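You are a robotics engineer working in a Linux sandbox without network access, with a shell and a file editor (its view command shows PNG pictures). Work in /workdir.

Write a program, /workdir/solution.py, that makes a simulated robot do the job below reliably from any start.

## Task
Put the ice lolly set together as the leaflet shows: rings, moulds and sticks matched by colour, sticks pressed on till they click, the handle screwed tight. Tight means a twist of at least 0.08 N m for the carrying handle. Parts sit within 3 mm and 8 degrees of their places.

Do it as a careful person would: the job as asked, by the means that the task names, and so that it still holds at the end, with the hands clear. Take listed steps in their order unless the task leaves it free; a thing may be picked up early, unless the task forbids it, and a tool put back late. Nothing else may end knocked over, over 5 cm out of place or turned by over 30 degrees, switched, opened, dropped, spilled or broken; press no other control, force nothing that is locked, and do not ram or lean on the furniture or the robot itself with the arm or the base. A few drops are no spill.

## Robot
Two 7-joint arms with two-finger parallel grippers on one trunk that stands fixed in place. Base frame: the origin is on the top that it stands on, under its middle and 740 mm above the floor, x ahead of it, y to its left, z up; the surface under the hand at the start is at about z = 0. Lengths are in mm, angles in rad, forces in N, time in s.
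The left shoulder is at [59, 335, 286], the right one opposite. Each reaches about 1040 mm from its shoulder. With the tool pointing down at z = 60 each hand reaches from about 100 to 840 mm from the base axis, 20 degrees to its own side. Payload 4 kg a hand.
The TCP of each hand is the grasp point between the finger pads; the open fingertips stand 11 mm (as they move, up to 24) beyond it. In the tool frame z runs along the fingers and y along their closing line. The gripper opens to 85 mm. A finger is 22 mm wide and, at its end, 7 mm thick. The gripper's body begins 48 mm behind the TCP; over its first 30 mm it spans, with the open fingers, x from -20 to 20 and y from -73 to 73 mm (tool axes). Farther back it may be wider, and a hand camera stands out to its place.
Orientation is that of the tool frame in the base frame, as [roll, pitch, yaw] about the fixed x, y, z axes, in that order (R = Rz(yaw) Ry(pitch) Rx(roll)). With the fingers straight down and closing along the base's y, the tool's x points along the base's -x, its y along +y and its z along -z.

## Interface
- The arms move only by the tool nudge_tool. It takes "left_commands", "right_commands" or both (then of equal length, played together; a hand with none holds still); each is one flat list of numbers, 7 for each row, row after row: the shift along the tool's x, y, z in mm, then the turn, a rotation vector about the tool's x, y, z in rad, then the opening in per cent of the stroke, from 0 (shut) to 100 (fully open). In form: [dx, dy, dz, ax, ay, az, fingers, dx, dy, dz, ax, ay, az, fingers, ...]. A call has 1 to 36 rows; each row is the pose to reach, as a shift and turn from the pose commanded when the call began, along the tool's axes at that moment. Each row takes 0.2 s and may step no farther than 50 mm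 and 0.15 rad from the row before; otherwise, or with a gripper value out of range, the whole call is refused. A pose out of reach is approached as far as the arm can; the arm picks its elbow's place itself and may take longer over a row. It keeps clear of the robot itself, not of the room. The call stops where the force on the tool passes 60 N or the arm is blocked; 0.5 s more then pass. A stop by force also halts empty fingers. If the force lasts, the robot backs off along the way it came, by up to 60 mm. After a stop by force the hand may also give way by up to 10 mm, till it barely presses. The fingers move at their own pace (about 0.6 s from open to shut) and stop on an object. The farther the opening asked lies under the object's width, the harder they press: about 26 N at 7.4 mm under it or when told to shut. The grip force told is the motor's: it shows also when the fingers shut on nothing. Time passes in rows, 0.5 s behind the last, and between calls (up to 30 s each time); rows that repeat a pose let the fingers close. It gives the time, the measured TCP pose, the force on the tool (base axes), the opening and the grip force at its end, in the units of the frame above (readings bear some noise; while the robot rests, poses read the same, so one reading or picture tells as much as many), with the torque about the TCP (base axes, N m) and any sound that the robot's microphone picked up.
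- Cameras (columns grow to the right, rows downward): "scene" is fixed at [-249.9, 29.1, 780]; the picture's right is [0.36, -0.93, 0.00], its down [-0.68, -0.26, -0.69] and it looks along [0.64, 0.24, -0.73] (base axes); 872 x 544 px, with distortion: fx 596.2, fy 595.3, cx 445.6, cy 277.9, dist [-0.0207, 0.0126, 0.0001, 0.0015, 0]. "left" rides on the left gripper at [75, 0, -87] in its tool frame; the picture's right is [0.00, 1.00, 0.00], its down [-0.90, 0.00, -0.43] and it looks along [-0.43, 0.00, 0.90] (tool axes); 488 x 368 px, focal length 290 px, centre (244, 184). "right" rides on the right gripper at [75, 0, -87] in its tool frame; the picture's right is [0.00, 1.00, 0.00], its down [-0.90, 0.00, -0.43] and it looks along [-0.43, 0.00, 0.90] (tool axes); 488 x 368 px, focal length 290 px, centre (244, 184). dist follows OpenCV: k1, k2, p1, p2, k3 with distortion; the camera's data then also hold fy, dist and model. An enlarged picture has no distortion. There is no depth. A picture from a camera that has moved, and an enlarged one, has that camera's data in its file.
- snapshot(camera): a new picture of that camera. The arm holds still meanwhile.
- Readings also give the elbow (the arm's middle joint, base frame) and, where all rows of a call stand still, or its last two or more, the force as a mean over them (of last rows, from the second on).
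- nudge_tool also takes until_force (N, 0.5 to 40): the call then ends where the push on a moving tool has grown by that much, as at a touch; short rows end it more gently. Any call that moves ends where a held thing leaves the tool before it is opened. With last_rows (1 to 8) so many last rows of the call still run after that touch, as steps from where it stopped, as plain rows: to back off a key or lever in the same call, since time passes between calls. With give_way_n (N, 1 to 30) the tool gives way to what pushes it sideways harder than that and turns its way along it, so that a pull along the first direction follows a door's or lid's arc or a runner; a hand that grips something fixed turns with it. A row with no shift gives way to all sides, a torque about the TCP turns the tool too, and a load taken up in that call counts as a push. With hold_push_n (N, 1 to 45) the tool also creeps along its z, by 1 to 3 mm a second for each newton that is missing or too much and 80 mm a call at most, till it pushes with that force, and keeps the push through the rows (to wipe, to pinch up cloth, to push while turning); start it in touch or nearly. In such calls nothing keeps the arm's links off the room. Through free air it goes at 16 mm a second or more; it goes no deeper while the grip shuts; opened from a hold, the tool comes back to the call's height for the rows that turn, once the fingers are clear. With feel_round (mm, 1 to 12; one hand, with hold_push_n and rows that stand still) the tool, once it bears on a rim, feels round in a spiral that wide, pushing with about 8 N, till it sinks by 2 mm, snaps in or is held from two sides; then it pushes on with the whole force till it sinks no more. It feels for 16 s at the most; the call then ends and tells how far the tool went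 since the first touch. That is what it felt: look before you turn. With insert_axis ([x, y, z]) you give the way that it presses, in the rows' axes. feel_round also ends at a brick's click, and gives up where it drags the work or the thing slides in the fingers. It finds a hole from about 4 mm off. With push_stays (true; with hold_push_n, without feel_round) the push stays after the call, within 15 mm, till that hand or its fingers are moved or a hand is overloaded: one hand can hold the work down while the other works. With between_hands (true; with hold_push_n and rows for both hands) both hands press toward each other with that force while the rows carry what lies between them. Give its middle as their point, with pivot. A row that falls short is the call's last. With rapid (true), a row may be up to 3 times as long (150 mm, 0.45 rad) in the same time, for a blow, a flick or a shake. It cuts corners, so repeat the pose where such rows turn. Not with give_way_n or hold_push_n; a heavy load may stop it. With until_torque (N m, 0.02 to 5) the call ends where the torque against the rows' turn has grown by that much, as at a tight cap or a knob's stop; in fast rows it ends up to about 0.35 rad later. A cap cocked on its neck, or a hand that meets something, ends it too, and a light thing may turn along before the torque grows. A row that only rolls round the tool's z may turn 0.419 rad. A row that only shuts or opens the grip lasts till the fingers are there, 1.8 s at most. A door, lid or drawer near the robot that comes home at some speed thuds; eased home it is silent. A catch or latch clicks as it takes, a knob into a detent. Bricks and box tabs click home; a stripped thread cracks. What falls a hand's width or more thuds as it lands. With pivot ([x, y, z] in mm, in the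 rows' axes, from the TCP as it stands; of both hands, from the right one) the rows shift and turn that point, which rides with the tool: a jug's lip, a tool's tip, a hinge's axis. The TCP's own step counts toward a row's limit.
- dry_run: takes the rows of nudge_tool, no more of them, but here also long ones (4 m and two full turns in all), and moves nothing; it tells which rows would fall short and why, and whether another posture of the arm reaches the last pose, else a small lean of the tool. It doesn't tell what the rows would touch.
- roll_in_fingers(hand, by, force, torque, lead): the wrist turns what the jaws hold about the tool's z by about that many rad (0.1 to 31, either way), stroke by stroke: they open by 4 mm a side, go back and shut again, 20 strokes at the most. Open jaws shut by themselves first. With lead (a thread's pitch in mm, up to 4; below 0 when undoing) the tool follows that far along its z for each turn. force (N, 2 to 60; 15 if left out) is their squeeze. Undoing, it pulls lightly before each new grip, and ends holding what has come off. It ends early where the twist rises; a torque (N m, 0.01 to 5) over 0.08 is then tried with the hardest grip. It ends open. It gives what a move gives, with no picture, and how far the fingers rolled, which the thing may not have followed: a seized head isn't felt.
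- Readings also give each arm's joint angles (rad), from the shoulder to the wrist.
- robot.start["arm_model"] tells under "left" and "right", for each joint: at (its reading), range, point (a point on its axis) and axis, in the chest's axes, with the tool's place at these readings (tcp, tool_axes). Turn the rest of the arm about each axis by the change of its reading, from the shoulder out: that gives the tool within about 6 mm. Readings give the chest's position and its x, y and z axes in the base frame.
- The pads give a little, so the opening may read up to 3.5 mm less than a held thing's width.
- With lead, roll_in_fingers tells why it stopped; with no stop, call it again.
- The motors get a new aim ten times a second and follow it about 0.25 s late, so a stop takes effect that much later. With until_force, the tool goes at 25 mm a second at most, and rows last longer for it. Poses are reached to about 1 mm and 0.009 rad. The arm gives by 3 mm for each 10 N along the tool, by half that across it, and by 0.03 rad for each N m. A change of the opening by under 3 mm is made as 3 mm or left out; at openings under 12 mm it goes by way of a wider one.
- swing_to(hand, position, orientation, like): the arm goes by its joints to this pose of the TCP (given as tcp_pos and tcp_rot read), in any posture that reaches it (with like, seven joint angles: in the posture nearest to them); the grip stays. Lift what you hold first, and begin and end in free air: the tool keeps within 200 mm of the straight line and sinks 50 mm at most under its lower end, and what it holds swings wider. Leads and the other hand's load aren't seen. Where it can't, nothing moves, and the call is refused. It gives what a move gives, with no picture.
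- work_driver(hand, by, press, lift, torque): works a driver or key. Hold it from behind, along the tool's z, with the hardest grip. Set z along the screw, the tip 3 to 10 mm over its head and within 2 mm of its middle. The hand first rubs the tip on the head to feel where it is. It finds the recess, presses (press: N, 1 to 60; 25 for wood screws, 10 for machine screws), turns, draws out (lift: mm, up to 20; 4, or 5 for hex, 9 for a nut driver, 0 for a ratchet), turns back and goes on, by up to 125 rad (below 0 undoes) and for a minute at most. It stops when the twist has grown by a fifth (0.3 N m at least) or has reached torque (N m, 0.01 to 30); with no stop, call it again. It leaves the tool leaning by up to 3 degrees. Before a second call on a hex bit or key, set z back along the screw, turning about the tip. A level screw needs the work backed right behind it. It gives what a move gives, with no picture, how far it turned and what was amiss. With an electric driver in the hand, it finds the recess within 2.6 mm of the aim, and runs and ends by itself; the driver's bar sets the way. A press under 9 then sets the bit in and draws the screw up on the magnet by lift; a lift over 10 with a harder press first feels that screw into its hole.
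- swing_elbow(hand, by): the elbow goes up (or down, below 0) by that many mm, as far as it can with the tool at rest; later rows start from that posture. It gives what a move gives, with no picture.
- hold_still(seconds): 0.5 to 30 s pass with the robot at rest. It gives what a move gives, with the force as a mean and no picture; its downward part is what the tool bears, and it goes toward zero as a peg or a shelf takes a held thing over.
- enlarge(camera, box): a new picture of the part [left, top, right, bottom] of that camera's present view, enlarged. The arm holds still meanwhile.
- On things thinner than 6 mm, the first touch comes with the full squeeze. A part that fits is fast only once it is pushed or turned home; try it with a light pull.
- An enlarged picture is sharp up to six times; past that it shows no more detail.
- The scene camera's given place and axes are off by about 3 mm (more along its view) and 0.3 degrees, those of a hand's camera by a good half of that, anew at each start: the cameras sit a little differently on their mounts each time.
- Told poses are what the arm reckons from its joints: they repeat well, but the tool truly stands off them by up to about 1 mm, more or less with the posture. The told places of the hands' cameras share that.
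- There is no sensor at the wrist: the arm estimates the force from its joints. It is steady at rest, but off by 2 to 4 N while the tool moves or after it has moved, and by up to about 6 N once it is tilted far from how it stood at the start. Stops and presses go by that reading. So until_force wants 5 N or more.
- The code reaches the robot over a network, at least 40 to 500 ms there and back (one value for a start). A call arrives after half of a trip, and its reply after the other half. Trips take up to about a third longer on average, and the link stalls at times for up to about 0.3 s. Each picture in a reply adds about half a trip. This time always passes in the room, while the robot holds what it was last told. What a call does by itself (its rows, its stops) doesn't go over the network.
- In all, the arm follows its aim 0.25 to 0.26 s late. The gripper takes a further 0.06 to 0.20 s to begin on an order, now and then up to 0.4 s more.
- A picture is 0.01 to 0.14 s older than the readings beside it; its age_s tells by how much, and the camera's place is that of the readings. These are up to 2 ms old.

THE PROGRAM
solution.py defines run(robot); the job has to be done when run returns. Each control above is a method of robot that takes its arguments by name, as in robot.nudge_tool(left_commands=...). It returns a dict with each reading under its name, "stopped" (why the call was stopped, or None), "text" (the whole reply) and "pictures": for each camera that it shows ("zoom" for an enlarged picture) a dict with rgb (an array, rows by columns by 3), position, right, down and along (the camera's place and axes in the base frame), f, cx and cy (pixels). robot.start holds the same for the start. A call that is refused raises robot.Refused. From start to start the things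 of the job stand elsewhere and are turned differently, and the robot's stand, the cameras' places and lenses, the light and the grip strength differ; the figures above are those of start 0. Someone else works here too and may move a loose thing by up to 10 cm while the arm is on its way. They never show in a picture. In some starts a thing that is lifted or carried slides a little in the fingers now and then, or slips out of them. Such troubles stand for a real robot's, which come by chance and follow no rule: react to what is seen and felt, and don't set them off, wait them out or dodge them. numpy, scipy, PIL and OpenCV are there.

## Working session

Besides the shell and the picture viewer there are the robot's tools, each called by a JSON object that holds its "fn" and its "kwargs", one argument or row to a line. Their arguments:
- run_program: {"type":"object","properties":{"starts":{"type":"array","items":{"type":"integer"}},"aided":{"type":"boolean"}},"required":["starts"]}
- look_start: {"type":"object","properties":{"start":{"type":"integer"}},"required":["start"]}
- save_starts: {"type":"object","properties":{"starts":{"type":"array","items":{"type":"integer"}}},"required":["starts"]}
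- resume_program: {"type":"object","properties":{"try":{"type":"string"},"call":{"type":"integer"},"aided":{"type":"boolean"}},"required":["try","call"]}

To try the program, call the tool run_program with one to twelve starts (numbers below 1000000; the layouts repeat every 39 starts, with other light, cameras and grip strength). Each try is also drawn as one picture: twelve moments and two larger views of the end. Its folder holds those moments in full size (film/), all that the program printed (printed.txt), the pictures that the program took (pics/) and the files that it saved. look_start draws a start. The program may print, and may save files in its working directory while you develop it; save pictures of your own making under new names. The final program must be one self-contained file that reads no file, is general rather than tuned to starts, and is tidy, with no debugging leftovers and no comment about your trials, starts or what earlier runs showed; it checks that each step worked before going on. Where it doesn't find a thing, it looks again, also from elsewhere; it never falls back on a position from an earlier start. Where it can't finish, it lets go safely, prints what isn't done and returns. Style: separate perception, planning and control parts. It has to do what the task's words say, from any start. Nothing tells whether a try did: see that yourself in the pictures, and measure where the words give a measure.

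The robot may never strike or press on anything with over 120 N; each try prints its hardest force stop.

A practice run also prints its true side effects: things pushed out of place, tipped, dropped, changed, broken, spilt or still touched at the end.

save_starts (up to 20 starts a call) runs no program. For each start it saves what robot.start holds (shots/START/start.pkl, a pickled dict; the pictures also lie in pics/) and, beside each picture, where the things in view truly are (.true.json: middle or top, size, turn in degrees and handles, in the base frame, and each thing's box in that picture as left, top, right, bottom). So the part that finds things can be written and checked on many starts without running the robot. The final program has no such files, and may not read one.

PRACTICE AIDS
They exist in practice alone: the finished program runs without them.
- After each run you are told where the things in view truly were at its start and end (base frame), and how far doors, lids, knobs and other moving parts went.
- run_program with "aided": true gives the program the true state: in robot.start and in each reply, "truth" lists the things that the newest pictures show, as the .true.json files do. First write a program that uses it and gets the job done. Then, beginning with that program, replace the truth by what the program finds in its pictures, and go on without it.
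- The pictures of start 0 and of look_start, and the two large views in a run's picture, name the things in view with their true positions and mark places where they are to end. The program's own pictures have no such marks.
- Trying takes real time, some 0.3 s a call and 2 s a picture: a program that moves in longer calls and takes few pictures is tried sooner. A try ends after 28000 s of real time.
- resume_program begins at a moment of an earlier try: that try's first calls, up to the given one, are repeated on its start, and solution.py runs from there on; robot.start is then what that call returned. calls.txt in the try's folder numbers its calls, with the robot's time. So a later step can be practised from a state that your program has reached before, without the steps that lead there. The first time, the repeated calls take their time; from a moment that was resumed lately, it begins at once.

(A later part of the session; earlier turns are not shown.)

```bash
cd /workdir && cat src/00_head.py src/10_shapes.py src/20_view.py
```

```text
"""Puts the ice lolly set together: moulds into the rings, sticks onto the moulds, handle onto the stud.

The file runs from the bottom layer up: geometry, shapes, perception, planning, control, the job.
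Lengths are in mm, angles in rad, forces in N, torques in N m; places are in the robot's base frame.
"""
import itertools
from contextlib import contextmanager, suppress
from dataclasses import dataclass, replace
from functools import cache, cached_property
from typing import NamedTuple

import cv2
import numpy as np
from scipy import ndimage
from scipy.sparse.csgraph import dijkstra
from scipy.spatial.transform import Rotation

HANDS = ("left", "right")
COLOURS = ("blue", "green", "red")
X, Y, UP = np.eye(3)


# ======================================================================================
# Geometry
# ======================================================================================

def norm(v):
    return np.linalg.norm(v, axis=-1)


def unit(v):
    v = np.asarray(v, float)
    return v / np.maximum(norm(v), 1e-9)[..., None]


def wrap(angle):
    return (angle + np.pi) % (2 * np.pi) - np.pi


def ramp(value, zero, one):
    return np.clip((value - zero) / (one - zero), 0, 1)


def heading(angle):
    """Level unit vector(s) at this angle from the base's x."""
    return np.stack([np.cos(angle), np.sin(angle), np.zeros_like(angle, dtype=float)], -1)


def turn(axis, angle):
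    """Rotation matrices about one unit axis, for one angle or an array of them."""
    k = np.array([[0, -axis[2], axis[1]], [axis[2], 0, -axis[0]], [-axis[1], axis[0], 0]], float)
    angle = np.asarray(angle, float)[..., None, None]
    return np.eye(3) + np.sin(angle) * k + (1 - np.cos(angle)) * (k @ k)


def from_rotvec(v):
    return Rotation.from_rotvec(v).as_matrix()


def to_rotvec(rot):
    return Rotation.from_matrix(rot).as_rotvec()


def angle_between(a, b):
    return float(np.arccos(np.clip(unit(a) @ unit(b), -1, 1)))


def rotation_onto(a, b):
    """The smallest rotation that takes direction a to direction b."""
    return from_rotvec(unit(np.cross(a, b)) * angle_between(a, b))


def frame_about(axis):
    """Frame(s) whose z is this axis and whose y is level."""
    side = unit(np.cross(UP, axis) + 1e-6 * Y)
    return np.stack([np.cross(side, axis), side, axis], -1)


def pointing_down(yaw):
    """Tool axes with the fingers straight down and the camera's side towards this yaw."""
    return np.column_stack([heading(yaw), np.cross(-UP, heading(yaw)), -UP])


@dataclass
class Pose:
    """A place and axes; both may carry a leading batch dimension."""
    pos: np.ndarray
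    rot: np.ndarray

    def __getitem__(self, index):
        return Pose(self.pos[index], self.rot[index])

    def __matmul__(self, other):
        return Pose(self.pos + (self.rot @ other.pos[..., None])[..., 0], self.rot @ other.rot)

    def inverse(self):
        back = np.swapaxes(self.rot, -1, -2)
        return Pose(-(back @ self.pos[..., None])[..., 0], back)

    def apply(self, points):
        """Points (K, 3) given in these axes, in the outer frame: (..., K, 3)."""
        return points @ np.swapaxes(self.rot, -1, -2) + self.pos[..., None, :]

    def local(self, points):
        """Points of the outer frame in these axes."""
        return (points - self.pos) @ self.rot

    def local_columns(self, points):
        """As local, but quicker for many points (3, N) of single precision."""
        return np.float32(self.rot.T) @ (points - np.float32(self.pos)[:, None])

    def shifted(self, by):
        return Pose(self.pos + by, self.rot)

    def backed(self, by):
        """Drawn back along its own z."""
        return Pose(self.pos - by * self.rot[..., 2], self.rot)


ORIGIN = Pose(np.zeros(3), np.eye(3))


def flat_pose(x, y, yaw):
    return Pose(np.stack([x, y, np.zeros_like(x, dtype=float)], -1), turn(UP, yaw))


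def axial_pose(foot, axis=UP):
    return Pose(np.asarray(foot, float), frame_about(unit(axis)))


# ======================================================================================
# Solids. Each tells its distance from points (3, N), and its outline as seen from an eye:
# points on it, with outward normals that stand square to the line of sight.
# ======================================================================================

OUTLINE_STEP = 2.5


@dataclass(eq=False)
class Box:
    """Its outline is that of its +z face."""
    pose: Pose
    half: np.ndarray
    tint: str = "pale"

    @classmethod
    def spanning(cls, low, high, frame=ORIGIN, tint="pale"):
        low, high = np.array(low, float), np.array(high, float)
        return cls(frame @ ORIGIN.shifted((low + high) / 2), (high - low) / 2, tint)

    @property
    def bounds(self):
        return self.pose.pos, norm(self.half)

    def distance(self, points):
        over = np.abs(self.pose.local_columns(points)) - self.half[:, None].astype(np.float32)
        return np.sqrt((np.maximum(over, 0) ** 2).sum(0)) + np.minimum(over.max(0), 0)

    def corners(self):
        return self.pose.apply(self.half * list(itertools.product((-1, 1), repeat=3)))

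    def outline(self, eye):
        points, normals = [], []
        for out, along in ((X, Y), (-X, Y), (Y, X), (-Y, X)):
            span = self.half @ along
            edge = self.half * (out + UP) + np.arange(4 - span, span - 3, 2 * OUTLINE_STEP)[:, None] * along
            normal = unit(np.cross(along, edge - self.pose.local(eye)))
            points.append(edge)
            normals.append(normal * np.sign(normal @ out)[:, None])
        return self.pose.apply(np.vstack(points)), np.vstack(normals) @ self.pose.rot.T


class Profile:
    """The side view of a turned body: corners (height, radius) from its foot to its top."""

    CELL, BORDER = 0.25, 30.0

    def __init__(self, *corners):
        self.corners = np.array([(corners[0][0], 0), *corners, (corners[-1][0], 0)], float)
        self.length, self.radius = self.corners.max(0)
        heights = np.arange(-self.BORDER, self.length + self.BORDER, self.CELL)[:, None]
        inside = np.arange(0, self.radius + self.BORDER, self.CELL) < self.radius_at(heights)
        self.field = self.CELL * (ndimage.distance_transform_edt(~inside) - ndimage.distance_transform_edt(inside))
        self.field -= np.sign(self.field) * self.CELL / 2

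    def radius_at(self, height):
        return np.interp(height, *self.corners.T, left=0, right=0)

    def distance(self, height, radius):
        row, column = (height + self.BORDER) / self.CELL, radius / self.CELL
        near_row, near_column = np.clip(row, 0, len(self.field) - 1), np.minimum(column, self.field.shape[1] - 1)
        beyond = self.CELL * np.sqrt((row - near_row) ** 2 + (column - near_column) ** 2)
        return self.field[(near_row + 0.5).astype(int), (near_column + 0.5).astype(int)] + beyond

    @cached_property
    def slopes(self):
        """The outward normal of each side, as its angle above the level."""
        rise, spread = np.diff(self.corners, axis=0).T
        return np.arctan2(-spread, rise)

    @cached_property
    def rims(self):
        """Samples round the corners: height, radius, azimuth, and the range of their normals' slopes."""
        return np.array([(height, radius, azimuth, low, high)
                         for (height, radius), low, high in zip(self.corners[1:], self.slopes, self.slopes[1:])
                         for azimuth in np.linspace(0, 2 * np.pi, int(2 * np.pi * radius / OUTLINE_STEP), False)]).T

    @cached_property
    def flanks(self):
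        """Samples along the sides: height, radius and their normals' slope."""
        return np.array([(*(a + (b - a) * (height - a[0]) / (b[0] - a[0])), slope)
                         for a, b, slope in zip(self.corners, self.corners[1:], self.slopes)
                         for height in np.arange(a[0] + 1, b[0], OUTLINE_STEP)]).T

    def outline(self, eye):
        height, radius, slope = self.flanks
        facing = (radius + np.tan(slope) * (height - eye[2])) / max(np.hypot(*eye[:2]), 1e-6)
        edge_on = np.abs(facing) < 1
        samples = [np.array([height[edge_on], radius[edge_on],
                             np.arctan2(eye[1], eye[0]) + side * np.arccos(facing[edge_on]), slope[edge_on]])
                   for side in (-1, 1)]
        height, radius, azimuth, low, high = self.rims
        slope = np.arctan((heading(azimuth) @ eye - radius) / (height - eye[2] + 1e-6))
        samples.append(np.array([height, radius, azimuth, slope])[:, (low <= slope) & (slope <= high)])
        height, radius, azimuth, slope = np.hstack(samples)[..., None]
        out = heading(azimuth[:, 0])
        return radius * out + height * UP, np.cos(slope) * out + np.sin(slope) * UP


@dataclass(eq=False)
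class Turned:
    pose: Pose
    profile: Profile
    tint: str = "pale"

    @property
    def bounds(self):
        half = self.profile.length / 2
        return self.pose.pos + half * self.pose.rot[:, 2], np.hypot(half, self.profile.radius)

    def distance(self, points):
        x, y, z = self.pose.local_columns(points)
        return self.profile.distance(z, np.sqrt(x * x + y * y))

    def outline(self, eye):
        points, normals = self.profile.outline(self.pose.local(eye))
        return self.pose.apply(points), normals @ self.pose.rot.T


@dataclass(eq=False)
class Balls:
    centres: np.ndarray
    radii: np.ndarray
    tint = None

    @cached_property
    def bounds(self):
        middle = self.centres.mean(0)
        return middle, (norm(self.centres - middle) + self.radii).max()

    def distance(self, points):
        squares = (points ** 2).sum(0) - 2 * self.centres @ points + (self.centres ** 2).sum(-1)[:, None]
        return (np.sqrt(np.maximum(squares, 0)) - self.radii[:, None]).min(0)


def gaps(solids, centres, radii=0.0, far=40.0):
    """The gap from each sphere (..., 3) to the nearest solid, capped at far."""
    points = np.ascontiguousarray(centres.reshape(-1, 3).T, np.float32)
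    sizes = np.broadcast_to(np.float32(radii), centres.shape[:-1]).ravel()
    gap = np.full(len(sizes), far, np.float32)
    if len(sizes):
        low, high, largest, squares = points.min(1), points.max(1), sizes.max(), (points ** 2).sum(0)
        for solid in solids:
            middle, reach = solid.bounds
            within = reach + far + largest
            if norm(middle - np.clip(middle, low, high)) < within:
                near = slice(None) if reach > 200 else np.flatnonzero(
                    squares - np.float32(2 * middle) @ points < np.float32(within ** 2 - middle @ middle))
                gap[near] = np.minimum(gap[near], solid.distance(points[:, near]) - sizes[near])
    return gap.reshape(centres.shape[:-1])


# ======================================================================================
# The shapes of the set, of the things round it and of the robot
# ======================================================================================

PROFILES = {
    "mould": Profile((0, 12.7), (1.5, 14.2), (30, 14.2), (62, 17.9), (78, 17.9)),
    "stick": Profile((0, 2.8), (2, 4.25), (49, 4.25), (49, 14.6), (53, 14.6), (53, 20.5), (55.5, 21), (57.5, 20.4),
                     (58, 7.5), (92, 7.5), (95, 4.6)),
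    "handle": Profile((0, 10), (16, 10), (34, 7), (105, 7), (111, 15.6), (127, 15.6), (132, 12)),
}
COUNTS = {"mould": 2, "stick": 2, "handle": 1}    # of each colour
STAND_FLOOR, RING_TOP, BOSS_TOP, STUD_TOP = 10.0, 36.0, 30.0, 44.0
RING_COLOURS = ("red", "green", "blue") * 2       # anticlockwise from the stand's own x
RING_FLOORS = 60 * heading(np.arange(6) * np.pi / 3) + STAND_FLOOR * UP
RING = Profile((0, 19), (RING_TOP - STAND_FLOOR, 19))
STICK_SEAT = 25.0                                 # a clicked stick's foot above its mould's foot
THREAD_START, THREAD_PITCH = 35.0, 1.25           # the handle's foot where it meets the thread


def panel(foot, top, width, tint):
    """A card that leans from a foot line to a top line, both along x; its +z face is on the -y side."""
    foot, top = np.array(foot, float), np.array(top, float)
    slope = unit(top - foot)
    frame = Pose(foot, np.column_stack([X, slope, np.cross(X, slope)]))
    return Box.spanning((-width / 2, 0, -4), (width / 2, norm(top - foot), 0), frame, tint)


# Solids without a tint are kept clear of, but not looked for.
FIXTURES = {
    "stand": [Turned(ORIGIN, Profile((0, 88), (STAND_FLOOR, 88))),
              Turned(ORIGIN, Profile((0, 12), (BOSS_TOP, 10), (BOSS_TOP, 4), (STUD_TOP, 4)), None),
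              *(Turned(axial_pose(floor), RING, colour) for floor, colour in zip(RING_FLOORS, RING_COLOURS))],
    "leaflet": [panel((0, -96.5, 1), (0, 58.5, 265), 420, "pale"), panel((0, 92.5, 0), (0, 58.5, 262), 420, None)],
    "stick board": [Box.spanning((-100, -115, 0), (100, 115, 8)),
                    *(Box.spanning((x - 17, -100, 8), (x + 17, 100, 60)) for x in (0, -70)),
                    Box.spanning((62, -4, 8), (70, 4, 22), tint=None)],
    "mould board": [Box.spanning((-72, -110, 8), (72, 110, 24)), Box.spanning((-75, -115, 0), (75, 115, 8))],
}
# The holes and pegs that hold a part upright: where its foot stands, and how far it must rise to come free.
SOCKETS = {
    ("mould", "mould board"): (np.array([(x, y, 8) for x in (-36, 36) for y in (-70, 0, 70)], float), 16.0),
    ("stick", "stick board"): (np.array([(x, y, 11) for x in (-70, 0) for y in (-70, 0, 70)], float), 49.0),
    ("handle", "stick board"): (np.array([(66, 0, 8)], float), 14.0),
    ("mould", "stand"): (RING_FLOORS, RING_TOP - STAND_FLOOR),
    ("stick", "stand"): (RING_FLOORS + STICK_SEAT * UP, 53.0),
    ("handle", "stand"): (np.array([BOSS_TOP * UP]), STUD_TOP - BOSS_TOP),
}


@dataclass(eq=False)
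class Thing:
    """A fixture or a part; a part's z runs along it, from its foot."""
    kind: str
    colour: str
    pose: Pose
    support: float = 0.0          # the share of its outline that the pictures bear out
    load: tuple = ()              # parts that move with a fixture, in its frame

    @property
    def name(self):
        return f"{self.colour} {self.kind}" if self.colour in COLOURS else self.kind

    @property
    def length(self):
        return PROFILES[self.kind].length if self.kind in PROFILES else 0.0

    @property
    def axis(self):
        return self.pose.rot[:, 2]

    def at(self, height):
        return self.pose.pos + np.multiply.outer(height, self.axis)

    @property
    def middle(self):
        return self.at(self.length / 2)

    def placed(self, pose):
        return replace(self, pose=pose)

    def carried(self, by):
        """The thing as it stands when the frame that it is given in has this pose."""
        return self.placed(by @ self.pose)

    def offset_from(self, other):
        """How far apart two estimates of a thing are, at their worst."""
        if self.kind in PROFILES:
            ends = np.array([0, self.length])
            return norm(self.at(ends) - other.at(ends)).max()
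        return norm(self.pose.apply(RING_FLOORS) - other.pose.apply(RING_FLOORS)).max()

    @cached_property
    def solids(self):
        if self.kind in PROFILES:
            return [Turned(self.pose, PROFILES[self.kind], self.colour)]
        return [replace(solid, pose=self.pose @ solid.pose) for solid in FIXTURES[self.kind] + solids_of(self.load)]

    def skin(self):
        return self.pose.apply(skin_points(self.kind))


@cache
def skin_points(kind):
    """Points all over a part's surface, in its own frame."""
    profile = PROFILES[kind]
    heights = np.arange(4, profile.length, 8.0)
    rings = [*profile.corners[1:-1], *zip(heights, profile.radius_at(heights))]
    return np.vstack([radius * heading(np.linspace(0, 2 * np.pi, int(radius / 2) + 4, False)) + height * UP
                      for height, radius in rings])


def sockets(kind, fixture):
    return fixture.pose.apply(SOCKETS.get((kind, fixture.kind), [np.zeros((0, 3))])[0])


def holder_of(part, fixtures):
    """The fixture in whose socket a part stands, or None."""
    for fixture in fixtures:
        if part.axis[2] > 0.93 and (norm((sockets(part.kind, fixture) - part.pose.pos) * (1, 1, 0.6)) < 8).any():
            return fixture
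    return None


def solids_of(things):
    return [solid for thing in things for solid in thing.solids]


TABLE = Box.spanning((-2000, -2000, -400), (2000, 2000, 0), tint=None)
# The mast between the arms: its foot, bracket and pole.
MAST = [Turned(ORIGIN, Profile((0, 48), (70, 48)), None), Box.spanning((-50, -30, 70), (84, 30, 118), tint=None),
        Box.spanning((-30, -30, 0), (30, 30, 900), axial_pose((10, 0, 100), (-0.18, 0, 1)), None)]
COLUMN = Profile((0, 54), (336, 54))              # an arm's fixed first link

STROKE = 85.0


def fingertip(width):
    """How far the fingertips stand beyond the TCP at this opening."""
    return float(np.interp(width, (0, 17, 38, 60, 85), (24, 23.5, 22, 18.5, 11)))


def finger_balls(width):
    """Spheres (x, y, z, radius in the tool frame) that fill the finger on the +y side, and its linkage."""
    tip, pad = fingertip(width), width / 2
    knuckle = np.array([pad + 22, tip - 50])
    crank = np.array([np.interp(width, (0, 38, 85), (53, 60, 62)), np.interp(width, (0, 38, 85), (-63, -73, -87))])
    finger = [(x, pad + 3, tip - 3, 3.3) for x in (-7.7, 0, 7.7)]
    finger += [(x, pad + y, tip - 1, 1.2) for x in (-9.8, 9.8) for y in (1.2, 5.3)]
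    finger += [(x, pad + 3, tip - z, 3) for x in (-8, 8) for z in (9, 16, 23, 30)]
    finger += [(x, pad + 7, tip - z, 7) for x in (-3, 3) for z in (12, 22, 32)]
    linkage = [(x, pad + 9, tip - 44, 9) for x in (-6, 6)]
    linkage += [(x, *(knuckle + (crank - knuckle) * t), 8.5) for x in (-6, 6) for t in (0, 0.33, 0.67, 1)]
    linkage += [(x, (pad + 7) * (1 - t) + 13 * t, (tip - 44) * (1 - t) - 78 * t, 8) for x in (-12, 12) for t in (0.25, 0.6)]
    return np.array(finger), np.array(linkage)


@cache
def gripper_balls(width):
    """Spheres that fill the gripper, its camera and the wrist, in the tool frame: centres and radii."""
    finger = np.vstack(finger_balls(width))
    rows = [*finger, *finger * (1, -1, 1, 1), (0, 0, -67, 20), (0, -23, -85, 21), (0, 23, -85, 21)]
    rows += [(*(26 * heading(a)[:2]), -115, 15) for a in np.arange(8) * np.pi / 4]
    rows += [(0, 0, z, 41) for z in (-140, -170, -200, -230)] + [(0, 0, z, 48) for z in (-265, -305)]
    rows += [(-42, 0, -96, 19), (-42, 0, -110, 19), (82, 0, -100, 20), (54, 0, -114, 9)]
    rows += [(62, y, -152, 15) for y in (-33, -11, 11, 33)] + [(42, y, -152, 15) for y in (-33, 33)]
    rows = np.array(rows, float)
    return rows[:, :3], rows[:, 3]


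# ======================================================================================
# Perception: pictures
# ======================================================================================

TINTS = (*COLOURS, "pale")


def chroma(rgb):
    """Two measures that shade hardly changes: red against green, and how bluish a pixel is.

    Wood, card and white plastic differ in the second alone."""
    red, green, blue = cv2.split(np.log(cv2.GaussianBlur(rgb, (0, 0), 0.7) + 6))
    return red - green + 0.47 * (blue - green), blue - green


class Eye:
    """What is learnt about a hand's camera: how it sees the table's wood, and how it sits on its mount."""

    def __init__(self):
        self.wood = None
        self.mount = ORIGIN

    def balance(self, views):
        measures = np.array([chroma(view.rgb[:len(view.rgb) * 3 // 5]) for view in views])
        self.wood = float(np.median(measures[:, 0])), float(np.percentile(measures[:, 1], 35))


class View:
    """One picture of a hand's camera."""

    def __init__(self, picture, eye, tool, width):
        self.eye, self.rgb = eye, picture["rgb"].astype(np.float32)
        axes = np.column_stack([picture[name] for name in ("right", "down", "along")])
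        self.told = Pose(np.array(picture["position"], float), Rotation.from_matrix(axes).as_matrix())
        self.focal, self.centre = picture["f"], np.array([picture["cx"], picture["cy"]]) - 0.5
        self.open = self.beside_fingers(tool, width)

    @property
    def camera(self):
        return self.told @ self.eye.mount

    def project(self, points):
        local = self.camera.local(points)
        return self.centre + self.focal * local[..., :2] / np.maximum(local[..., 2:], 1)

    def beside_fingers(self, tool, width):
        """The pixels that the hand's own fingers don't hide."""
        mask = np.ones(self.rgb.shape[:2], np.float32)
        corners = np.array(list(itertools.product((-1, 1), repeat=3)))
        for balls in finger_balls(width):
            points = (balls[:, None, :3] + (balls[:, None, 3:] + 0.7) * corners).reshape(-1, 3)
            for side in (1, -1):
                self.blank(mask, tool.apply(points * (1, side, 1)))
        return mask

    def blank(self, mask, points):
        """Sets the mask to 0 where the hull of these points is."""
        if len(points):
            cv2.fillConvexPoly(mask, cv2.convexHull(np.clip(self.project(points), -2e4, 2e4).astype(np.int32)), 0)

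    def beside(self, solids, margin=0.0):
        """The pixels that these turned solids don't cover."""
        mask, circle = np.ones_like(self.open), heading(np.arange(24) * np.pi / 12)
        for solid in solids:
            rings = [solid.pose.apply((radius + margin) * circle + height * UP) for height, radius in solid.profile.corners]
            for points in map(np.vstack, zip(rings, rings[1:])):
                self.blank(mask, points[self.camera.local(points)[:, 2] > 20])
        return mask

    @cached_property
    def tints(self):
        """How much each pixel has of each tint. Pale runs from the table's wood, at 0, to white, at 1."""
        ruddy, bluish = (measure - wood for measure, wood in zip(chroma(self.rgb), self.eye.wood))
        light = np.log(cv2.GaussianBlur(self.rgb[..., 1], (0, 0), 0.7) + 6)
        dark = np.clip(np.median(light[:len(light) * 3 // 5]) - light, 0, 0.8)
        blue = ramp(bluish + 0.3 * dark, 0.44, 0.66) * ramp(ruddy, 0.2, 0.1)      # its flanks mirror the wood
        green = ramp(ruddy, -0.08, -0.32) * ramp(bluish, 0.55, 0.35)
        red = ramp(ruddy, 0.08, 0.3)
        pale = np.clip(bluish / 0.4, -0.2, 1) * np.maximum(1 - blue - green - red, 0)
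        return np.dstack([blue, green, red, pale]).astype(np.float32)

    def sample(self, image, points):
        """The image's values at points (N, K, 3); 0 outside it."""
        return cv2.remap(image, self.project(points).astype(np.float32), None, cv2.INTER_LINEAR)

    def covers(self, points):
        return self.sample(self.open, points[None])[0] > 0.99


# ======================================================================================
# Perception: fitting shapes to the edges in pictures
# ======================================================================================

@dataclass
class Edges:
    """Points on a thing's outline, and how far along their normals one picture has the edge."""
    points: np.ndarray
    normals: np.ndarray
    offsets: np.ndarray
    contrasts: np.ndarray
    pixel: float                  # a pixel's size at the thing


def open_outline(solid, view, others):
    """The part of a solid's outline that is in the picture, isn't hidden and has another tint behind it."""
    eye = view.camera.pos
    points, normals = solid.outline(eye)
    keep = view.covers(points) if len(points) else np.zeros(0, bool)
    points, normals = points[keep], normals[keep]
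    starts, sights = (points + 0.9 * normals)[:, None], unit(points - eye)[:, None]
    before = starts - sights * np.geomspace(3, 240, 40)[:, None]
    keep = gaps([other for other in others if other is not solid], before, far=1).min(-1, initial=1) > 0.3
    if isinstance(solid, Turned):
        alike = [other for other in others if other is not solid and other.tint == solid.tint != "pale"]
        keep &= gaps([solid], starts + sights * np.sinh(np.linspace(-2, 2, 51))[:, None] * 25, far=1).min(-1, initial=1) > 0.3
        keep &= gaps(alike, starts + sights * np.arange(-6, 250, 6)[:, None], far=3).min(-1, initial=3) > 1.5
    return points[keep], normals[keep]


def find_edges(solid, view, others, reach):
    """Looks up to reach mm to either side of the outline for a step from the solid's tint to another."""
    points, normals = open_outline(solid, view, others)
    if len(points) < 3:
        return None
    pixel = np.median(view.camera.local(points)[:, 2]) / view.focal
    step = max(pixel / 2, reach / 16)
    count = int(reach / step) + 2
    offsets = np.arange(-count - 4, count + 5) * step
    probes = points[:, None] + offsets[:, None] * normals[:, None]
    tint, rgb = view.sample(view.tints, probes)[..., TINTS.index(solid.tint)], view.sample(view.rgb, probes)
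    contrast = np.clip((tint[:, :-8] - tint[:, 8:]) * (3 if solid.tint == "pale" else 1), 0, 1)
    steepness = norm(rgb[:, 5:-3] - rgb[:, 3:-5])
    in_view = view.sample(view.open, probes)
    merit = steepness * contrast * (1 - 0.4 * (offsets[4:-4] / offsets[-5]) ** 2) * in_view[:, :-8] * in_view[:, 8:]
    rows, best = np.arange(len(points)), merit[:, 1:-1].argmax(1) + 1
    low, peak, high = (steepness[rows, best + k] for k in (-1, 0, 1))
    shift = np.clip((high - low) / np.maximum(2 * (2 * peak - low - high), 1e-3), -1, 1)
    return Edges(points, normals, offsets[best + 4] + shift * step, contrast[rows, best], pixel)


def twist_rows(edges, about, axes):
    """How each edge point moves along its normal with a shift and a turn about a point, in these axes."""
    return np.hstack([edges.normals @ axes, np.cross(edges.points - about, edges.normals) @ axes])


def twisted(pose, twist, about, axes):
    spin = from_rotvec(axes @ twist[3:])
    return Pose(about + spin @ (pose.pos - about) + axes @ twist[:3], spin @ pose.rot)


# How far a first estimate may be off: shifts and turns, one standard deviation each.
LOOSE = np.array([10, 10, 10, 0.3, 0.3, 0.3])
ON_THE_TABLE = np.array([10, 10, 0.15, 1e-4, 1e-4, 0.1])
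CLOSE_UP_FIXTURE = np.array([10, 10, 0.5, 0.002, 0.002, 0.1])
CLOSE_UP_STANDING = np.array([6, 6, 0.7, 0.015, 0.015, 0.015])
CLOSE_UP_LYING = np.array([6, 6, 1.2, 0.04, 0.04, 0.1])
IN_ITS_SEAT = np.array([0.7, 0.7, 2, 0.005, 0.005, 0.005])
IN_THE_FINGERS = np.array([1, 0.8, 1, 0.015, 0.02, 0.02])         # these two in the tool's axes
SLID_IN_THE_FINGERS = np.array([3, 0.8, 3, 0.015, 0.06, 0.02])
SWELL = 0.3                       # how much fatter or thinner than it is a thing may look
MOUNT = np.array([1.2, 1.2, 1.8, 0.003, 0.003, 0.003])


def fit(things, views, around=(), reaches=(7, 4, 2.5), spread=None, axes=ORIGIN.rot, eyes=()):
    """The things, moved until their outlines lie on the pictures' edges.

    around are the solids that may hide them. The mounts of the eyes named are set right as well."""
    if not things:
        return []
    spreads = [(LOOSE if thing.kind in PROFILES else ON_THE_TABLE) if spread is None else spread for thing in things]
    stiffness = np.concatenate([*spreads, *[MOUNT] * len(eyes), np.full(len(things), SWELL)]) ** -2.0
    moved = np.zeros(len(stiffness))
    for reach in reaches:
        others, found = [*around, *solids_of(things)], []
        for (index, thing), view in itertools.product(enumerate(things), views):
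            for edges in filter(None, (find_edges(solid, view, others, reach) for solid in thing.solids if solid.tint)):
                rows = np.zeros((len(edges.points), len(things) + len(eyes), 6))
                rows[:, index] = twist_rows(edges, thing.middle, axes)
                if view.eye in eyes:
                    rows[:, len(things) + eyes.index(view.eye)] = -twist_rows(edges, view.camera.pos, view.camera.rot)
                found.append((rows.reshape(len(rows), -1), edges.offsets, edges.contrasts,
                              np.full(len(rows), 0.3 + 0.7 * edges.pixel), np.full(len(rows), index)))
        if not found:
            return [replace(thing, support=0.0) for thing in things]
        rows, offsets, contrasts, noise, owners = map(np.concatenate, zip(*found))
        rows = np.hstack([rows, np.eye(len(things))[owners]])
        change, moved[-len(things):] = np.zeros(len(moved)), 0
        for tolerance in np.geomspace(reach / 1.5, reach / 5, 6):
            weights = contrasts / noise ** 2 / (1 + ((offsets - rows @ change) / tolerance) ** 2) ** 2
            change = np.linalg.solve(rows.T @ (rows * weights[:, None]) + np.diag(stiffness),
                                     rows.T @ (weights * offsets) - stiffness * moved)
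        moved += change
        borne_out = (np.abs(offsets - rows @ change) < 0.4 + 1.1 * noise) * ramp(contrasts, 0.1, 0.4)
        twists = change[:-len(things)].reshape(-1, 6)
        things = [replace(thing, pose=twisted(thing.pose, twist, thing.middle, axes),
                          support=borne_out[owners == index].sum() / ((owners == index).sum() + 8))
                  for (index, thing), twist in zip(enumerate(things), twists)]
        for eye, twist in zip(eyes, twists[len(things):]):
            eye.mount = eye.mount @ Pose(twist[:3], from_rotvec(twist[3:]))
    return things
```

```bash
cd /workdir && cat src/30_find.py src/35_scene.py
```

```text
# ======================================================================================
# Perception: finding things in a set of pictures
# ======================================================================================

SURE = 0.7                        # the support from which on a part isn't looked for any more


class Volume:
    """For each cell of the space over the table, the mean of the tints that the pictures show there."""

    LOW, HIGH, CELL = np.array([-20.0, -440, 0]), np.array([800.0, 720, 176]), 4.0

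    def __init__(self, views, fixtures=()):
        self.shape = ((self.HIGH - self.LOW) / self.CELL).astype(int)
        self.values = np.zeros((*self.shape[[2, 1, 0]], len(TINTS)), np.float32)
        blocks = [solid.corners() for solid in solids_of(fixtures) if isinstance(solid, Box)]
        images = [without_white(view, fixtures) for view in views]
        self.seen = np.full(self.values.shape[:3], 0.5, np.float32)
        for layer, (values, seen) in enumerate(zip(self.values, self.seen)):
            for view, image in zip(views, images):
                tints, weight = self.layer(view, image, layer * self.CELL, blocks)
                values += tints * weight[..., None]
                seen += weight
            values /= seen[..., None]

    def layer(self, view, image, z, blocks):
        """A picture's tints laid on the level z, and where it sees that level past the blocks."""
        camera, size = view.camera, tuple(self.shape[:2])
        lens = np.array([[view.focal, 0, view.centre[0]], [0, view.focal, view.centre[1]], [0, 0, 1]])
        warp = lens @ camera.rot.T @ np.column_stack([self.CELL * X, self.CELL * Y, self.LOW + z * UP - camera.pos])
        tints, weight = (cv2.warpPerspective(source, warp, size, flags=cv2.INTER_LINEAR | cv2.WARP_INVERSE_MAP)
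                         for source in (image, view.open))
        weight *= warp[2, 0] * np.arange(size[0]) + warp[2, 1] * np.arange(size[1])[:, None] + warp[2, 2] > 0
        for corners in blocks:
            above = part_above(corners, z + 1)
            if len(above) and above[:, 2].max() < camera.pos[2] - 20:
                shadow = camera.pos + (above - camera.pos) * (camera.pos[2] - z) / (camera.pos[2] - above[:, 2:])
                cells = np.round((shadow - self.LOW)[:, :2] / self.CELL).astype(np.int32)
                cv2.fillConvexPoly(weight, cv2.convexHull(cells), 0)
        return tints, weight

    def read(self, points, tints):
        cells = np.clip(((points - self.LOW) / self.CELL + 0.5).astype(int), 0, self.shape - 1)
        return self.values[cells[..., 2], cells[..., 1], cells[..., 0], tints]

    def places(self, chosen):
        """The places of the cells chosen by a mask that begins at the table."""
        return self.LOW + self.CELL * np.argwhere(chosen)[:, ::-1]


def without_white(view, fixtures):
    """A picture's tints, less the white of the leaflet and the stand."""
    keep = np.ones(view.open.shape, np.float32)
    for fixture in fixtures:
        if fixture.kind in ("leaflet", "stand"):
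            points = fixture.solids[0].outline(view.camera.pos)[0]
            view.blank(keep, points[view.camera.local(points)[:, 2] > 20])
    return np.dstack([view.tints[..., :-1], view.tints[..., -1] * cv2.erode(keep, np.ones((5, 5)))])


def part_above(corners, z):
    """Points whose hull is the part of a convex body that lies above the level z."""
    high, low = corners[corners[:, 2] > z], corners[corners[:, 2] <= z]
    share = (high[:, None, 2:] - z) / (high[:, None, 2:] - low[:, 2:])
    return np.vstack([high, (high[:, None] + share * (low - high[:, None])).reshape(-1, 3)])


def distinct(things, apart, most):
    kept = []
    for thing in things:
        if all(thing.offset_from(other) > apart for other in kept):
            kept.append(thing)
            if len(kept) == most:
                break
    return kept


def propose_fixture(kind, volume, taken):
    """Likely places of a fixture: where its outline has its tints just inside, and not just outside."""
    probes = []
    for solid in FIXTURES[kind]:
        if solid.tint:
            points, normals = solid.outline(1e4 * UP)
            step = 1.0 if solid.tint in COLOURS else 0.3 if "board" in kind else 0.6
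            probes += [(point - 3 * normal, point + 5 * normal, TINTS.index(solid.tint), step)
                       for point, normal in zip(points, normals) if point[2] < 150]
    inside, outside, tints, steps = map(np.array, zip(*probes[::len(probes) // 70]))
    border, (width, height) = 60, volume.shape[:2]
    layer = cache(lambda z, tint: np.pad(volume.values[z, ..., tint], border, "edge"))
    best, yaws = np.zeros((2, height, width), np.float32)
    for yaw in np.arange(0, 2 * np.pi, np.radians(2 if kind == "leaflet" else 3)):
        cells = np.round(np.array([inside, outside]) @ turn(UP, yaw).T / volume.CELL).astype(int) + (border, border, 0)
        score = np.zeros_like(best)
        for (x, y, z), (u, v, _), tint, step in zip(*cells, tints, steps):
            rise = layer(z, tint)[y:y + height, x:x + width] - layer(z, tint)[v:v + height, u:u + width]
            score += np.clip(rise / np.float32(step), -0.3, 1)
        yaws[score > best] = yaw
        best = np.maximum(best, score)
    peaks = np.argwhere(best == ndimage.maximum_filter(best, 7))
    peaks = sorted(peaks, key=lambda peak: -best[tuple(peak)])[:60]
    things = [Thing(kind, "pale", flat_pose(*(volume.LOW[:2] + volume.CELL * np.array([x, y])), yaws[y, x]),
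                    best[y, x] / len(tints)) for y, x in peaks]
    return [thing for thing in things if gaps(taken, thing.pose.apply(inside * 0.85 + UP)).min() > 0][:4]


@cache
def part_template(kind):
    """Points about a part's middle, for each of its slices: five within it, then one on either side."""
    profile = PROFILES[kind]
    heights = np.array([*np.linspace(4, profile.length - 4, 9), *([54, 55, 56] if kind == "stick" else [])])
    radii = profile.radius_at(heights)[:, None, None]
    within, beside = np.array([0 * X, X, -X, Y, -Y]) * (radii - 4), np.array([Y, -Y]) * (radii + 6)
    return np.concatenate([within, beside], 1) + (heights[:, None, None] - profile.length / 2) * UP


def best_of_each_region(states, scores, count):
    regions = np.round(states[:, :2] / 40) @ (1000, 1)
    order = np.lexsort((-scores, regions))
    chosen = order[np.arange(len(order)) - np.searchsorted(regions[order], regions[order]) < count]
    chosen = chosen[np.argsort(-scores[chosen])[:1500]]
    return states[chosen], scores[chosen]


def propose_parts(kind, colour, volume, fixtures, solids, rng):
    """Likely poses of parts of one kind and colour: first those in the fixtures' sockets, then the loose ones.

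    Random poses (middle and axis) walk uphill, towards having the tint within them and not beside them."""
    template, half = part_template(kind), PROFILES[kind].length / 2
    places = volume.places(volume.values[..., TINTS.index(colour)] > 0.4)
    places = places[(gaps(solids, places, far=9) > (8 if colour == "pale" else 2)) & (places[:, 2] < 130)]
    if not len(places):
        return []

    def score(states):
        points = axial_pose(states[:, :3], states[:, 3:]).apply(template.reshape(-1, 3))
        tints = volume.read(points, TINTS.index(colour)).reshape(len(states), -1, 7)
        return (tints[..., :5].mean(-1) - (1.0 if colour == "pale" else 0.5) * tints[..., 5:].max(-1)).mean(-1)

    count = 80000 if colour == "pale" else 16000
    states = np.hstack([rng.choice(places, count) + rng.normal(0, 4, (count, 3)), unit(rng.normal(size=(count, 3)))])
    states, scores = best_of_each_region(states, np.concatenate([*map(score, np.split(states, 16))]), 25)
    for step in np.geomspace(5, 0.7, 50):
        tried = states + step * np.array([1, 1, 1, 0.04, 0.04, 0.04]) * rng.standard_normal(states.shape)
        tried_scores = score(tried)
        better = tried_scores > scores
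        states[better], scores[better] = tried[better], tried_scores[better]
    states, scores = best_of_each_region(states, scores, 8)
    upright = np.array([(*(foot + half * UP), *UP) for fixture in fixtures for foot in sockets(kind, fixture)])
    best = [*(upright[(score(upright) > 0.2) | (kind == "handle")] if len(upright) else []), *states[scores > 0.25 * scores[0]]]
    return distinct((Thing(kind, colour, axial_pose(state[:3] - half * unit(state[3:]), state[3:]))
                     for state in best), 18, 50)


def find_fixtures(views, eyes):
    """The fixtures that the pictures show, by kind. The stand, found first, sets the cameras' mounts right."""
    volume, found = Volume(views), {}
    for kind in FIXTURES:
        taken, best, merit = solids_of(found.values()), None, 0.0
        for guess in propose_fixture(kind, volume, taken):
            if guess.support + 0.65 > merit:
                thing, = fit([guess], views, taken, reaches=(10, 7, 4, 2.5))
                if guess.support + thing.support > merit and thing.support > 0.3:
                    best, merit = thing, guess.support + thing.support
        if best:
            found[kind], = fit([best], views, taken, reaches=(4, 2.5), eyes=eyes if kind == "stand" else ())
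    return found


def rivals(a, b):
    """Whether two parts claim the same room; a stick may stand in a mould, and a part on the stand."""
    if {a.kind, b.kind} == {"mould", "stick"}:
        mould, stick = (a, b) if a.kind == "mould" else (b, a)
        if mould.axis @ stick.axis > 0.9 and norm(stick.at(53) - mould.at(mould.length)) < 14:
            return False
    return a.offset_from(b) < 12 or any((gaps(one.solids, other.skin(), far=1) < -1.5).mean() > 0.06
                                        for one, other in ((a, b), (b, a)))


def pick_out(candidates):
    """The best borne-out parts, no more than the set has of each, and no two in the same room."""
    parts = []
    for part in sorted(candidates, key=lambda part: -part.support):
        wanted = sum(other.name == part.name for other in parts) < COUNTS[part.kind]
        if wanted and part.support > 0.3 and not any(rivals(part, other) for other in parts):
            parts.append(part)
    return parts


def sunk(part, fixtures, solids):
    """How deep a part that stands in no socket reaches into the solids."""
    return 0.0 if holder_of(part, fixtures) else -gaps(solids, part.skin(), far=1).min()


def afloat(part, fixtures):
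    """Whether a part hangs in the air, higher than it could lie on another."""
    return not holder_of(part, fixtures) and gaps([TABLE, *solids_of(fixtures)], part.skin()).min() > 25


def settled(part, fixtures, solids):
    """The part, moved a little up or down till it just bears on what is under it."""
    if holder := holder_of(part, fixtures):
        socket = min(sockets(part.kind, holder), key=lambda socket: norm(socket - part.pose.pos))
        if holder.kind != "stand":
            return part.placed(part.pose.shifted((socket - part.pose.pos) * UP))
        return part if part.kind == "handle" else part.placed(axial_pose(socket))
    lifts = np.arange(-4, 4.1, 0.5)
    free = gaps(solids, part.skin() + lifts[:, None, None] * UP, far=2).min(-1) > -0.3
    return part.placed(part.pose.shifted(lifts[free.argmax()] * UP)) if free[-1] and not free[0] else part


def flipped(part):
    """The part turned end for end; a stick's disc stays where it is."""
    return part.placed(axial_pose(part.at(111 if part.kind == "stick" else part.length), -part.axis))


def find_parts(views, volume, fixtures, solids, certain, likely):
    """The parts, besides the certain ones, that the pictures show among these fixtures and other solids."""
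    solids, rng = [*solids, *solids_of(fixtures)], np.random.default_rng(0)
    certain = [replace(part, support=1.0) for part in certain]
    candidates = [*certain, *(part for part in fit(likely, views, solids + solids_of(certain)) if part.support > SURE - 0.15)]
    for colour, kind in [*itertools.product(COLOURS[::-1], ("mould", "stick")), ("pale", "handle")]:
        tries = 12
        for guess in propose_parts(kind, colour, volume, fixtures, solids, rng):
            sure = [part for part in pick_out(candidates) if part.support > SURE]
            if not tries or sum(part.name == guess.name for part in sure) == COUNTS[kind]:
                break
            if sunk(guess, fixtures, solids) > 13 or afloat(guess, fixtures) or any(rivals(guess, part) for part in sure):
                continue
            tries -= 1
            fitted = fit([guess], views, solids + solids_of(sure), reaches=(9, 6, 4, 2.5))
            if fitted[0].support > 0.3 and not holder_of(fitted[0], fixtures):
                fitted += fit([flipped(fitted[0])], views, solids + solids_of(sure), reaches=(9, 6, 4, 2.5))
            candidates += [part for part in fitted if sunk(part, fixtures, solids) < 4.5]
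    return [part for part in pick_out(candidates) if part not in certain]


def find_wall(volume, leaflet):
    """The wall behind the leaflet: it begins at the line where the table's wood gives way to a paler tint."""
    along, across = np.arange(-800, 800, 8.0)[:, None], np.arange(90, 320, 4.0)[:, None, None]
    best, wall = -np.inf, None
    for skew in np.radians(np.arange(-20, 21)):
        frame = leaflet.pose @ Pose(np.zeros(3), turn(UP, skew))
        pale = volume.read(frame.apply(along * X + across * Y), TINTS.index("pale")).mean(-1)
        steps = pale[4:] - pale[:-4]
        if steps.max() > best:
            best, start = steps.max(), across[steps.argmax()].item()
            wall = Box.spanning((-1500, start, 0), (1500, start + 300, 1500), frame, None)
    return wall


def find_bare_table(volume):
    """Places on a coarse grid where there is nothing but the table's wood for 90 mm round."""
    bare = (np.abs(volume.values[0]).sum(-1) < 0.3) & (volume.seen[0] > 1)
    roomy = ndimage.distance_transform_edt(np.pad(bare, 1))[1:-1, 1:-1] * volume.CELL > 90
    grid = np.zeros_like(roomy)
    grid[::5, ::5] = True
    return volume.places((roomy & grid)[None])


def find_clutter(volume, solids):
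    """Balls round the broad patches of colour on the table that are none of these solids."""
    patches = ndimage.binary_opening(volume.values[0, ..., :len(COLOURS)].max(-1) > 0.7, iterations=4)
    places = volume.places(patches[None])[::10]
    places = places[gaps(solids, places, far=60) > 50]
    return [Balls(places + 15 * UP, np.full(len(places), 35.0))] if len(places) else []


# ======================================================================================
# Perception: the scene as far as it is known
# ======================================================================================

SEEN = 0.45                       # the support from which on a close picture is taken to show a thing
GLIMPSED = 0.3                    # the same for a part that is known to have gone into its seat
SLIDE_AREA, SLIDE_TOLL = 30.0, 2.0                # mm² that show a slide in the fingers, and for each mm of it
TALLEST = 280.0                   # nothing on the table reaches higher


class Seat(NamedTuple):
    """A place on the stand: for a mould or a stick at one of the rings, or for the handle."""
    kind: str
    index: int = 0

    @property
    def colour(self):
        return "pale" if self.kind == "handle" else RING_COLOURS[self.index]


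SEATS = [*(Seat(kind, ring) for kind in ("mould", "stick") for ring in range(6)), Seat("handle")]


class Scene:
    """The fixtures, the parts that are in no hand, and the surroundings."""

    def __init__(self, columns):
        self.robot = [*MAST, *columns]
        self.fixtures, self.parts = {}, []
        self.fastened = set()     # the seats whose stick has clicked, or whose handle is tight
        self.surroundings = [replace(TABLE, pose=TABLE.pose.shifted(TALLEST * UP))]       # till it has been seen
        self.bare = np.zeros((0, 3))

    @property
    def stand(self):
        return self.fixtures["stand"]

    def solids(self, *without):
        things = [thing for thing in (*self.fixtures.values(), *self.parts) if thing not in without]
        return [*self.surroundings, *self.robot, *solids_of(things)]

    def seated(self, seat):
        """The part as it is to stand in a seat."""
        return Thing(seat.kind, seat.colour, axial_pose(sockets(seat.kind, self.stand)[seat.index]))

    def seat_of(self, part):
        if holder_of(part, [self.stand]):
            seat = Seat(part.kind, int(norm(sockets(part.kind, self.stand) - part.pose.pos).argmin()))
            return seat if seat.colour == part.colour else None
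        return None

    def occupants(self):
        return {seat: part for part in self.parts if (seat := self.seat_of(part))}

    def loose(self):
        return [part for part in self.parts if not self.seat_of(part)]

    def settled(self, part, instead_of):
        return settled(part, self.fixtures.values(), self.solids(instead_of))

    def revise(self, old, new):
        self.parts[self.parts.index(old)] = new

    def move_stand(self, stand):
        """Takes the stand, with all that it carries, to be as newly found."""
        change = stand.pose @ self.stand.pose.inverse()
        for part in self.occupants().values():
            self.revise(part, part.carried(change))
        self.fixtures["stand"] = replace(stand, load=())

    def check_part(self, part, views):
        """Fits a part to close pictures and returns it as they have it, or None if they don't show it."""
        if seat := self.seat_of(part):
            return self.occupants()[seat] if self.check_stand(views) and self.shows(seat, views) else None
        spread = CLOSE_UP_STANDING if part.axis[2] > 0.99 else CLOSE_UP_LYING
        found, = fit([part], views, self.solids(part), reaches=(9, 6, 4, 2), spread=spread)
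        if found.support < SEEN:
            return None
        found = self.settled(found, part)
        self.revise(part, found)
        return found

    def check_stand(self, views):
        """Fits the stand and its load to close pictures; tells whether they agree with its being there."""
        occupants = self.occupants()
        load = tuple(self.seated(seat).carried(self.stand.pose.inverse()) for seat in occupants if seat.kind != "handle")
        around = self.solids(self.stand, *(part for part in occupants.values() if part.kind != "handle"))
        stand, = fit([replace(self.stand, load=load)], views, around, reaches=(8, 5, 3, 2), spread=CLOSE_UP_FIXTURE)
        if stand.support > SEEN:
            self.move_stand(stand)
        ring_tops = sockets("mould", stand) + RING.length * UP
        return stand.support > SEEN or np.any([view.covers(ring_tops) for view in views], 0).sum() < 3

    def shows(self, seat, views):
        """Whether the pictures bear out the part in a seat; a stick vouches for the mould that it hides."""
        occupants = self.occupants()
        if seat.kind == "mould" and Seat("stick", seat.index) in occupants and self.shows(Seat("stick", seat.index), views):
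            return True
        found, = fit([occupants[seat]], views, self.solids(occupants[seat]), reaches=(4, 2.5), spread=IN_ITS_SEAT)
        return found.support > GLIMPSED

    def take_in(self, views, eyes, held):
        """Finds everything but the parts held anew in pictures of the whole table; tells whether they show the fixtures."""
        found = find_fixtures(views, eyes)
        if "stand" in found and "stand" in self.fixtures:
            stand = found.pop("stand")
            if stand.pose.rot[:, 0] @ self.stand.pose.rot[:, 0] < 0:       # it looks the same from opposite sides
                stand = stand.placed(Pose(stand.pose.pos, stand.pose.rot @ turn(UP, np.pi)))
            self.move_stand(stand)
        self.fixtures.update(found)
        if len(self.fixtures) < len(FIXTURES):
            return False
        fixtures = list(self.fixtures.values())
        volume = Volume(views, fixtures)
        riders = [part for seat, part in self.occupants().items() if self.shows(seat, views)]
        parts = find_parts(views, volume, fixtures, [TABLE, *self.robot], [*riders, *held], self.loose())
        things = fit([*fixtures, *parts], views, [*self.robot, *solids_of(riders)], reaches=(3, 2), eyes=eyes)
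        self.fixtures, self.parts = dict(zip(self.fixtures, things)), [*riders, *things[len(fixtures):]]
        self.surroundings = [TABLE, find_wall(volume, self.fixtures["leaflet"]),
                             *find_clutter(volume, [*self.robot, *solids_of(things)])]
        self.parts = [self.settled(part, part) for part in self.parts]
        self.fastened &= set(self.occupants())
        self.bare = find_bare_table(volume)
        return True


def check_held(held, view, tool, around):
    """The part in the fingers, in the tool frame, as a picture taken at this tool pose has it.

    One picture leaves much open, so the part is taken to sit as before unless another place explains clearly more."""
    def fitted(change, reaches, spread):
        return fit([held.carried(tool @ change)], [view], around, reaches, spread, tool.rot)[0]

    kept = fitted(ORIGIN, (4, 2.5, 1.5), IN_THE_FINGERS)
    if kept.support > 0.85:
        return kept.carried(tool.inverse())
    alike = [solid for solid in around if solid.tint == held.colour and isinstance(solid, Turned)]
    pixel = norm(tool.pos - view.camera.pos) / view.focal
    evidence = (2 * ramp(view.tints[..., TINTS.index(held.colour)], 0.1, 0.5) - 1) * view.open * view.beside(alike, 1)

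    def merit(part):
        """The area of the part's tint that it covers, less that of other tints, less a toll for having moved."""
        return (evidence * (1 - view.beside(part.solids))).sum() * pixel ** 2 - SLIDE_TOLL * part.offset_from(kept)

    down, grip = unit(tool.rot[2] * (-1, 0, -1)), np.array([0, 0, 12.0])
    changes = [Pose(grip - turn(Y, pivot) @ grip + slide, turn(Y, pivot)) for pivot in (0, 0.25, -0.25, 0.5, -0.5)
               for slide in (0 * X, 9 * down, 18 * down, 9 * held.axis, -9 * held.axis)]
    moved = [part for change in changes if (part := fitted(change, (8, 5, 3, 1.5), SLID_IN_THE_FINGERS)).support > SEEN]
    best = max([kept, *moved], key=lambda part: merit(part) - SLIDE_AREA * (part is not kept))
    return best.carried(tool.inverse())
```

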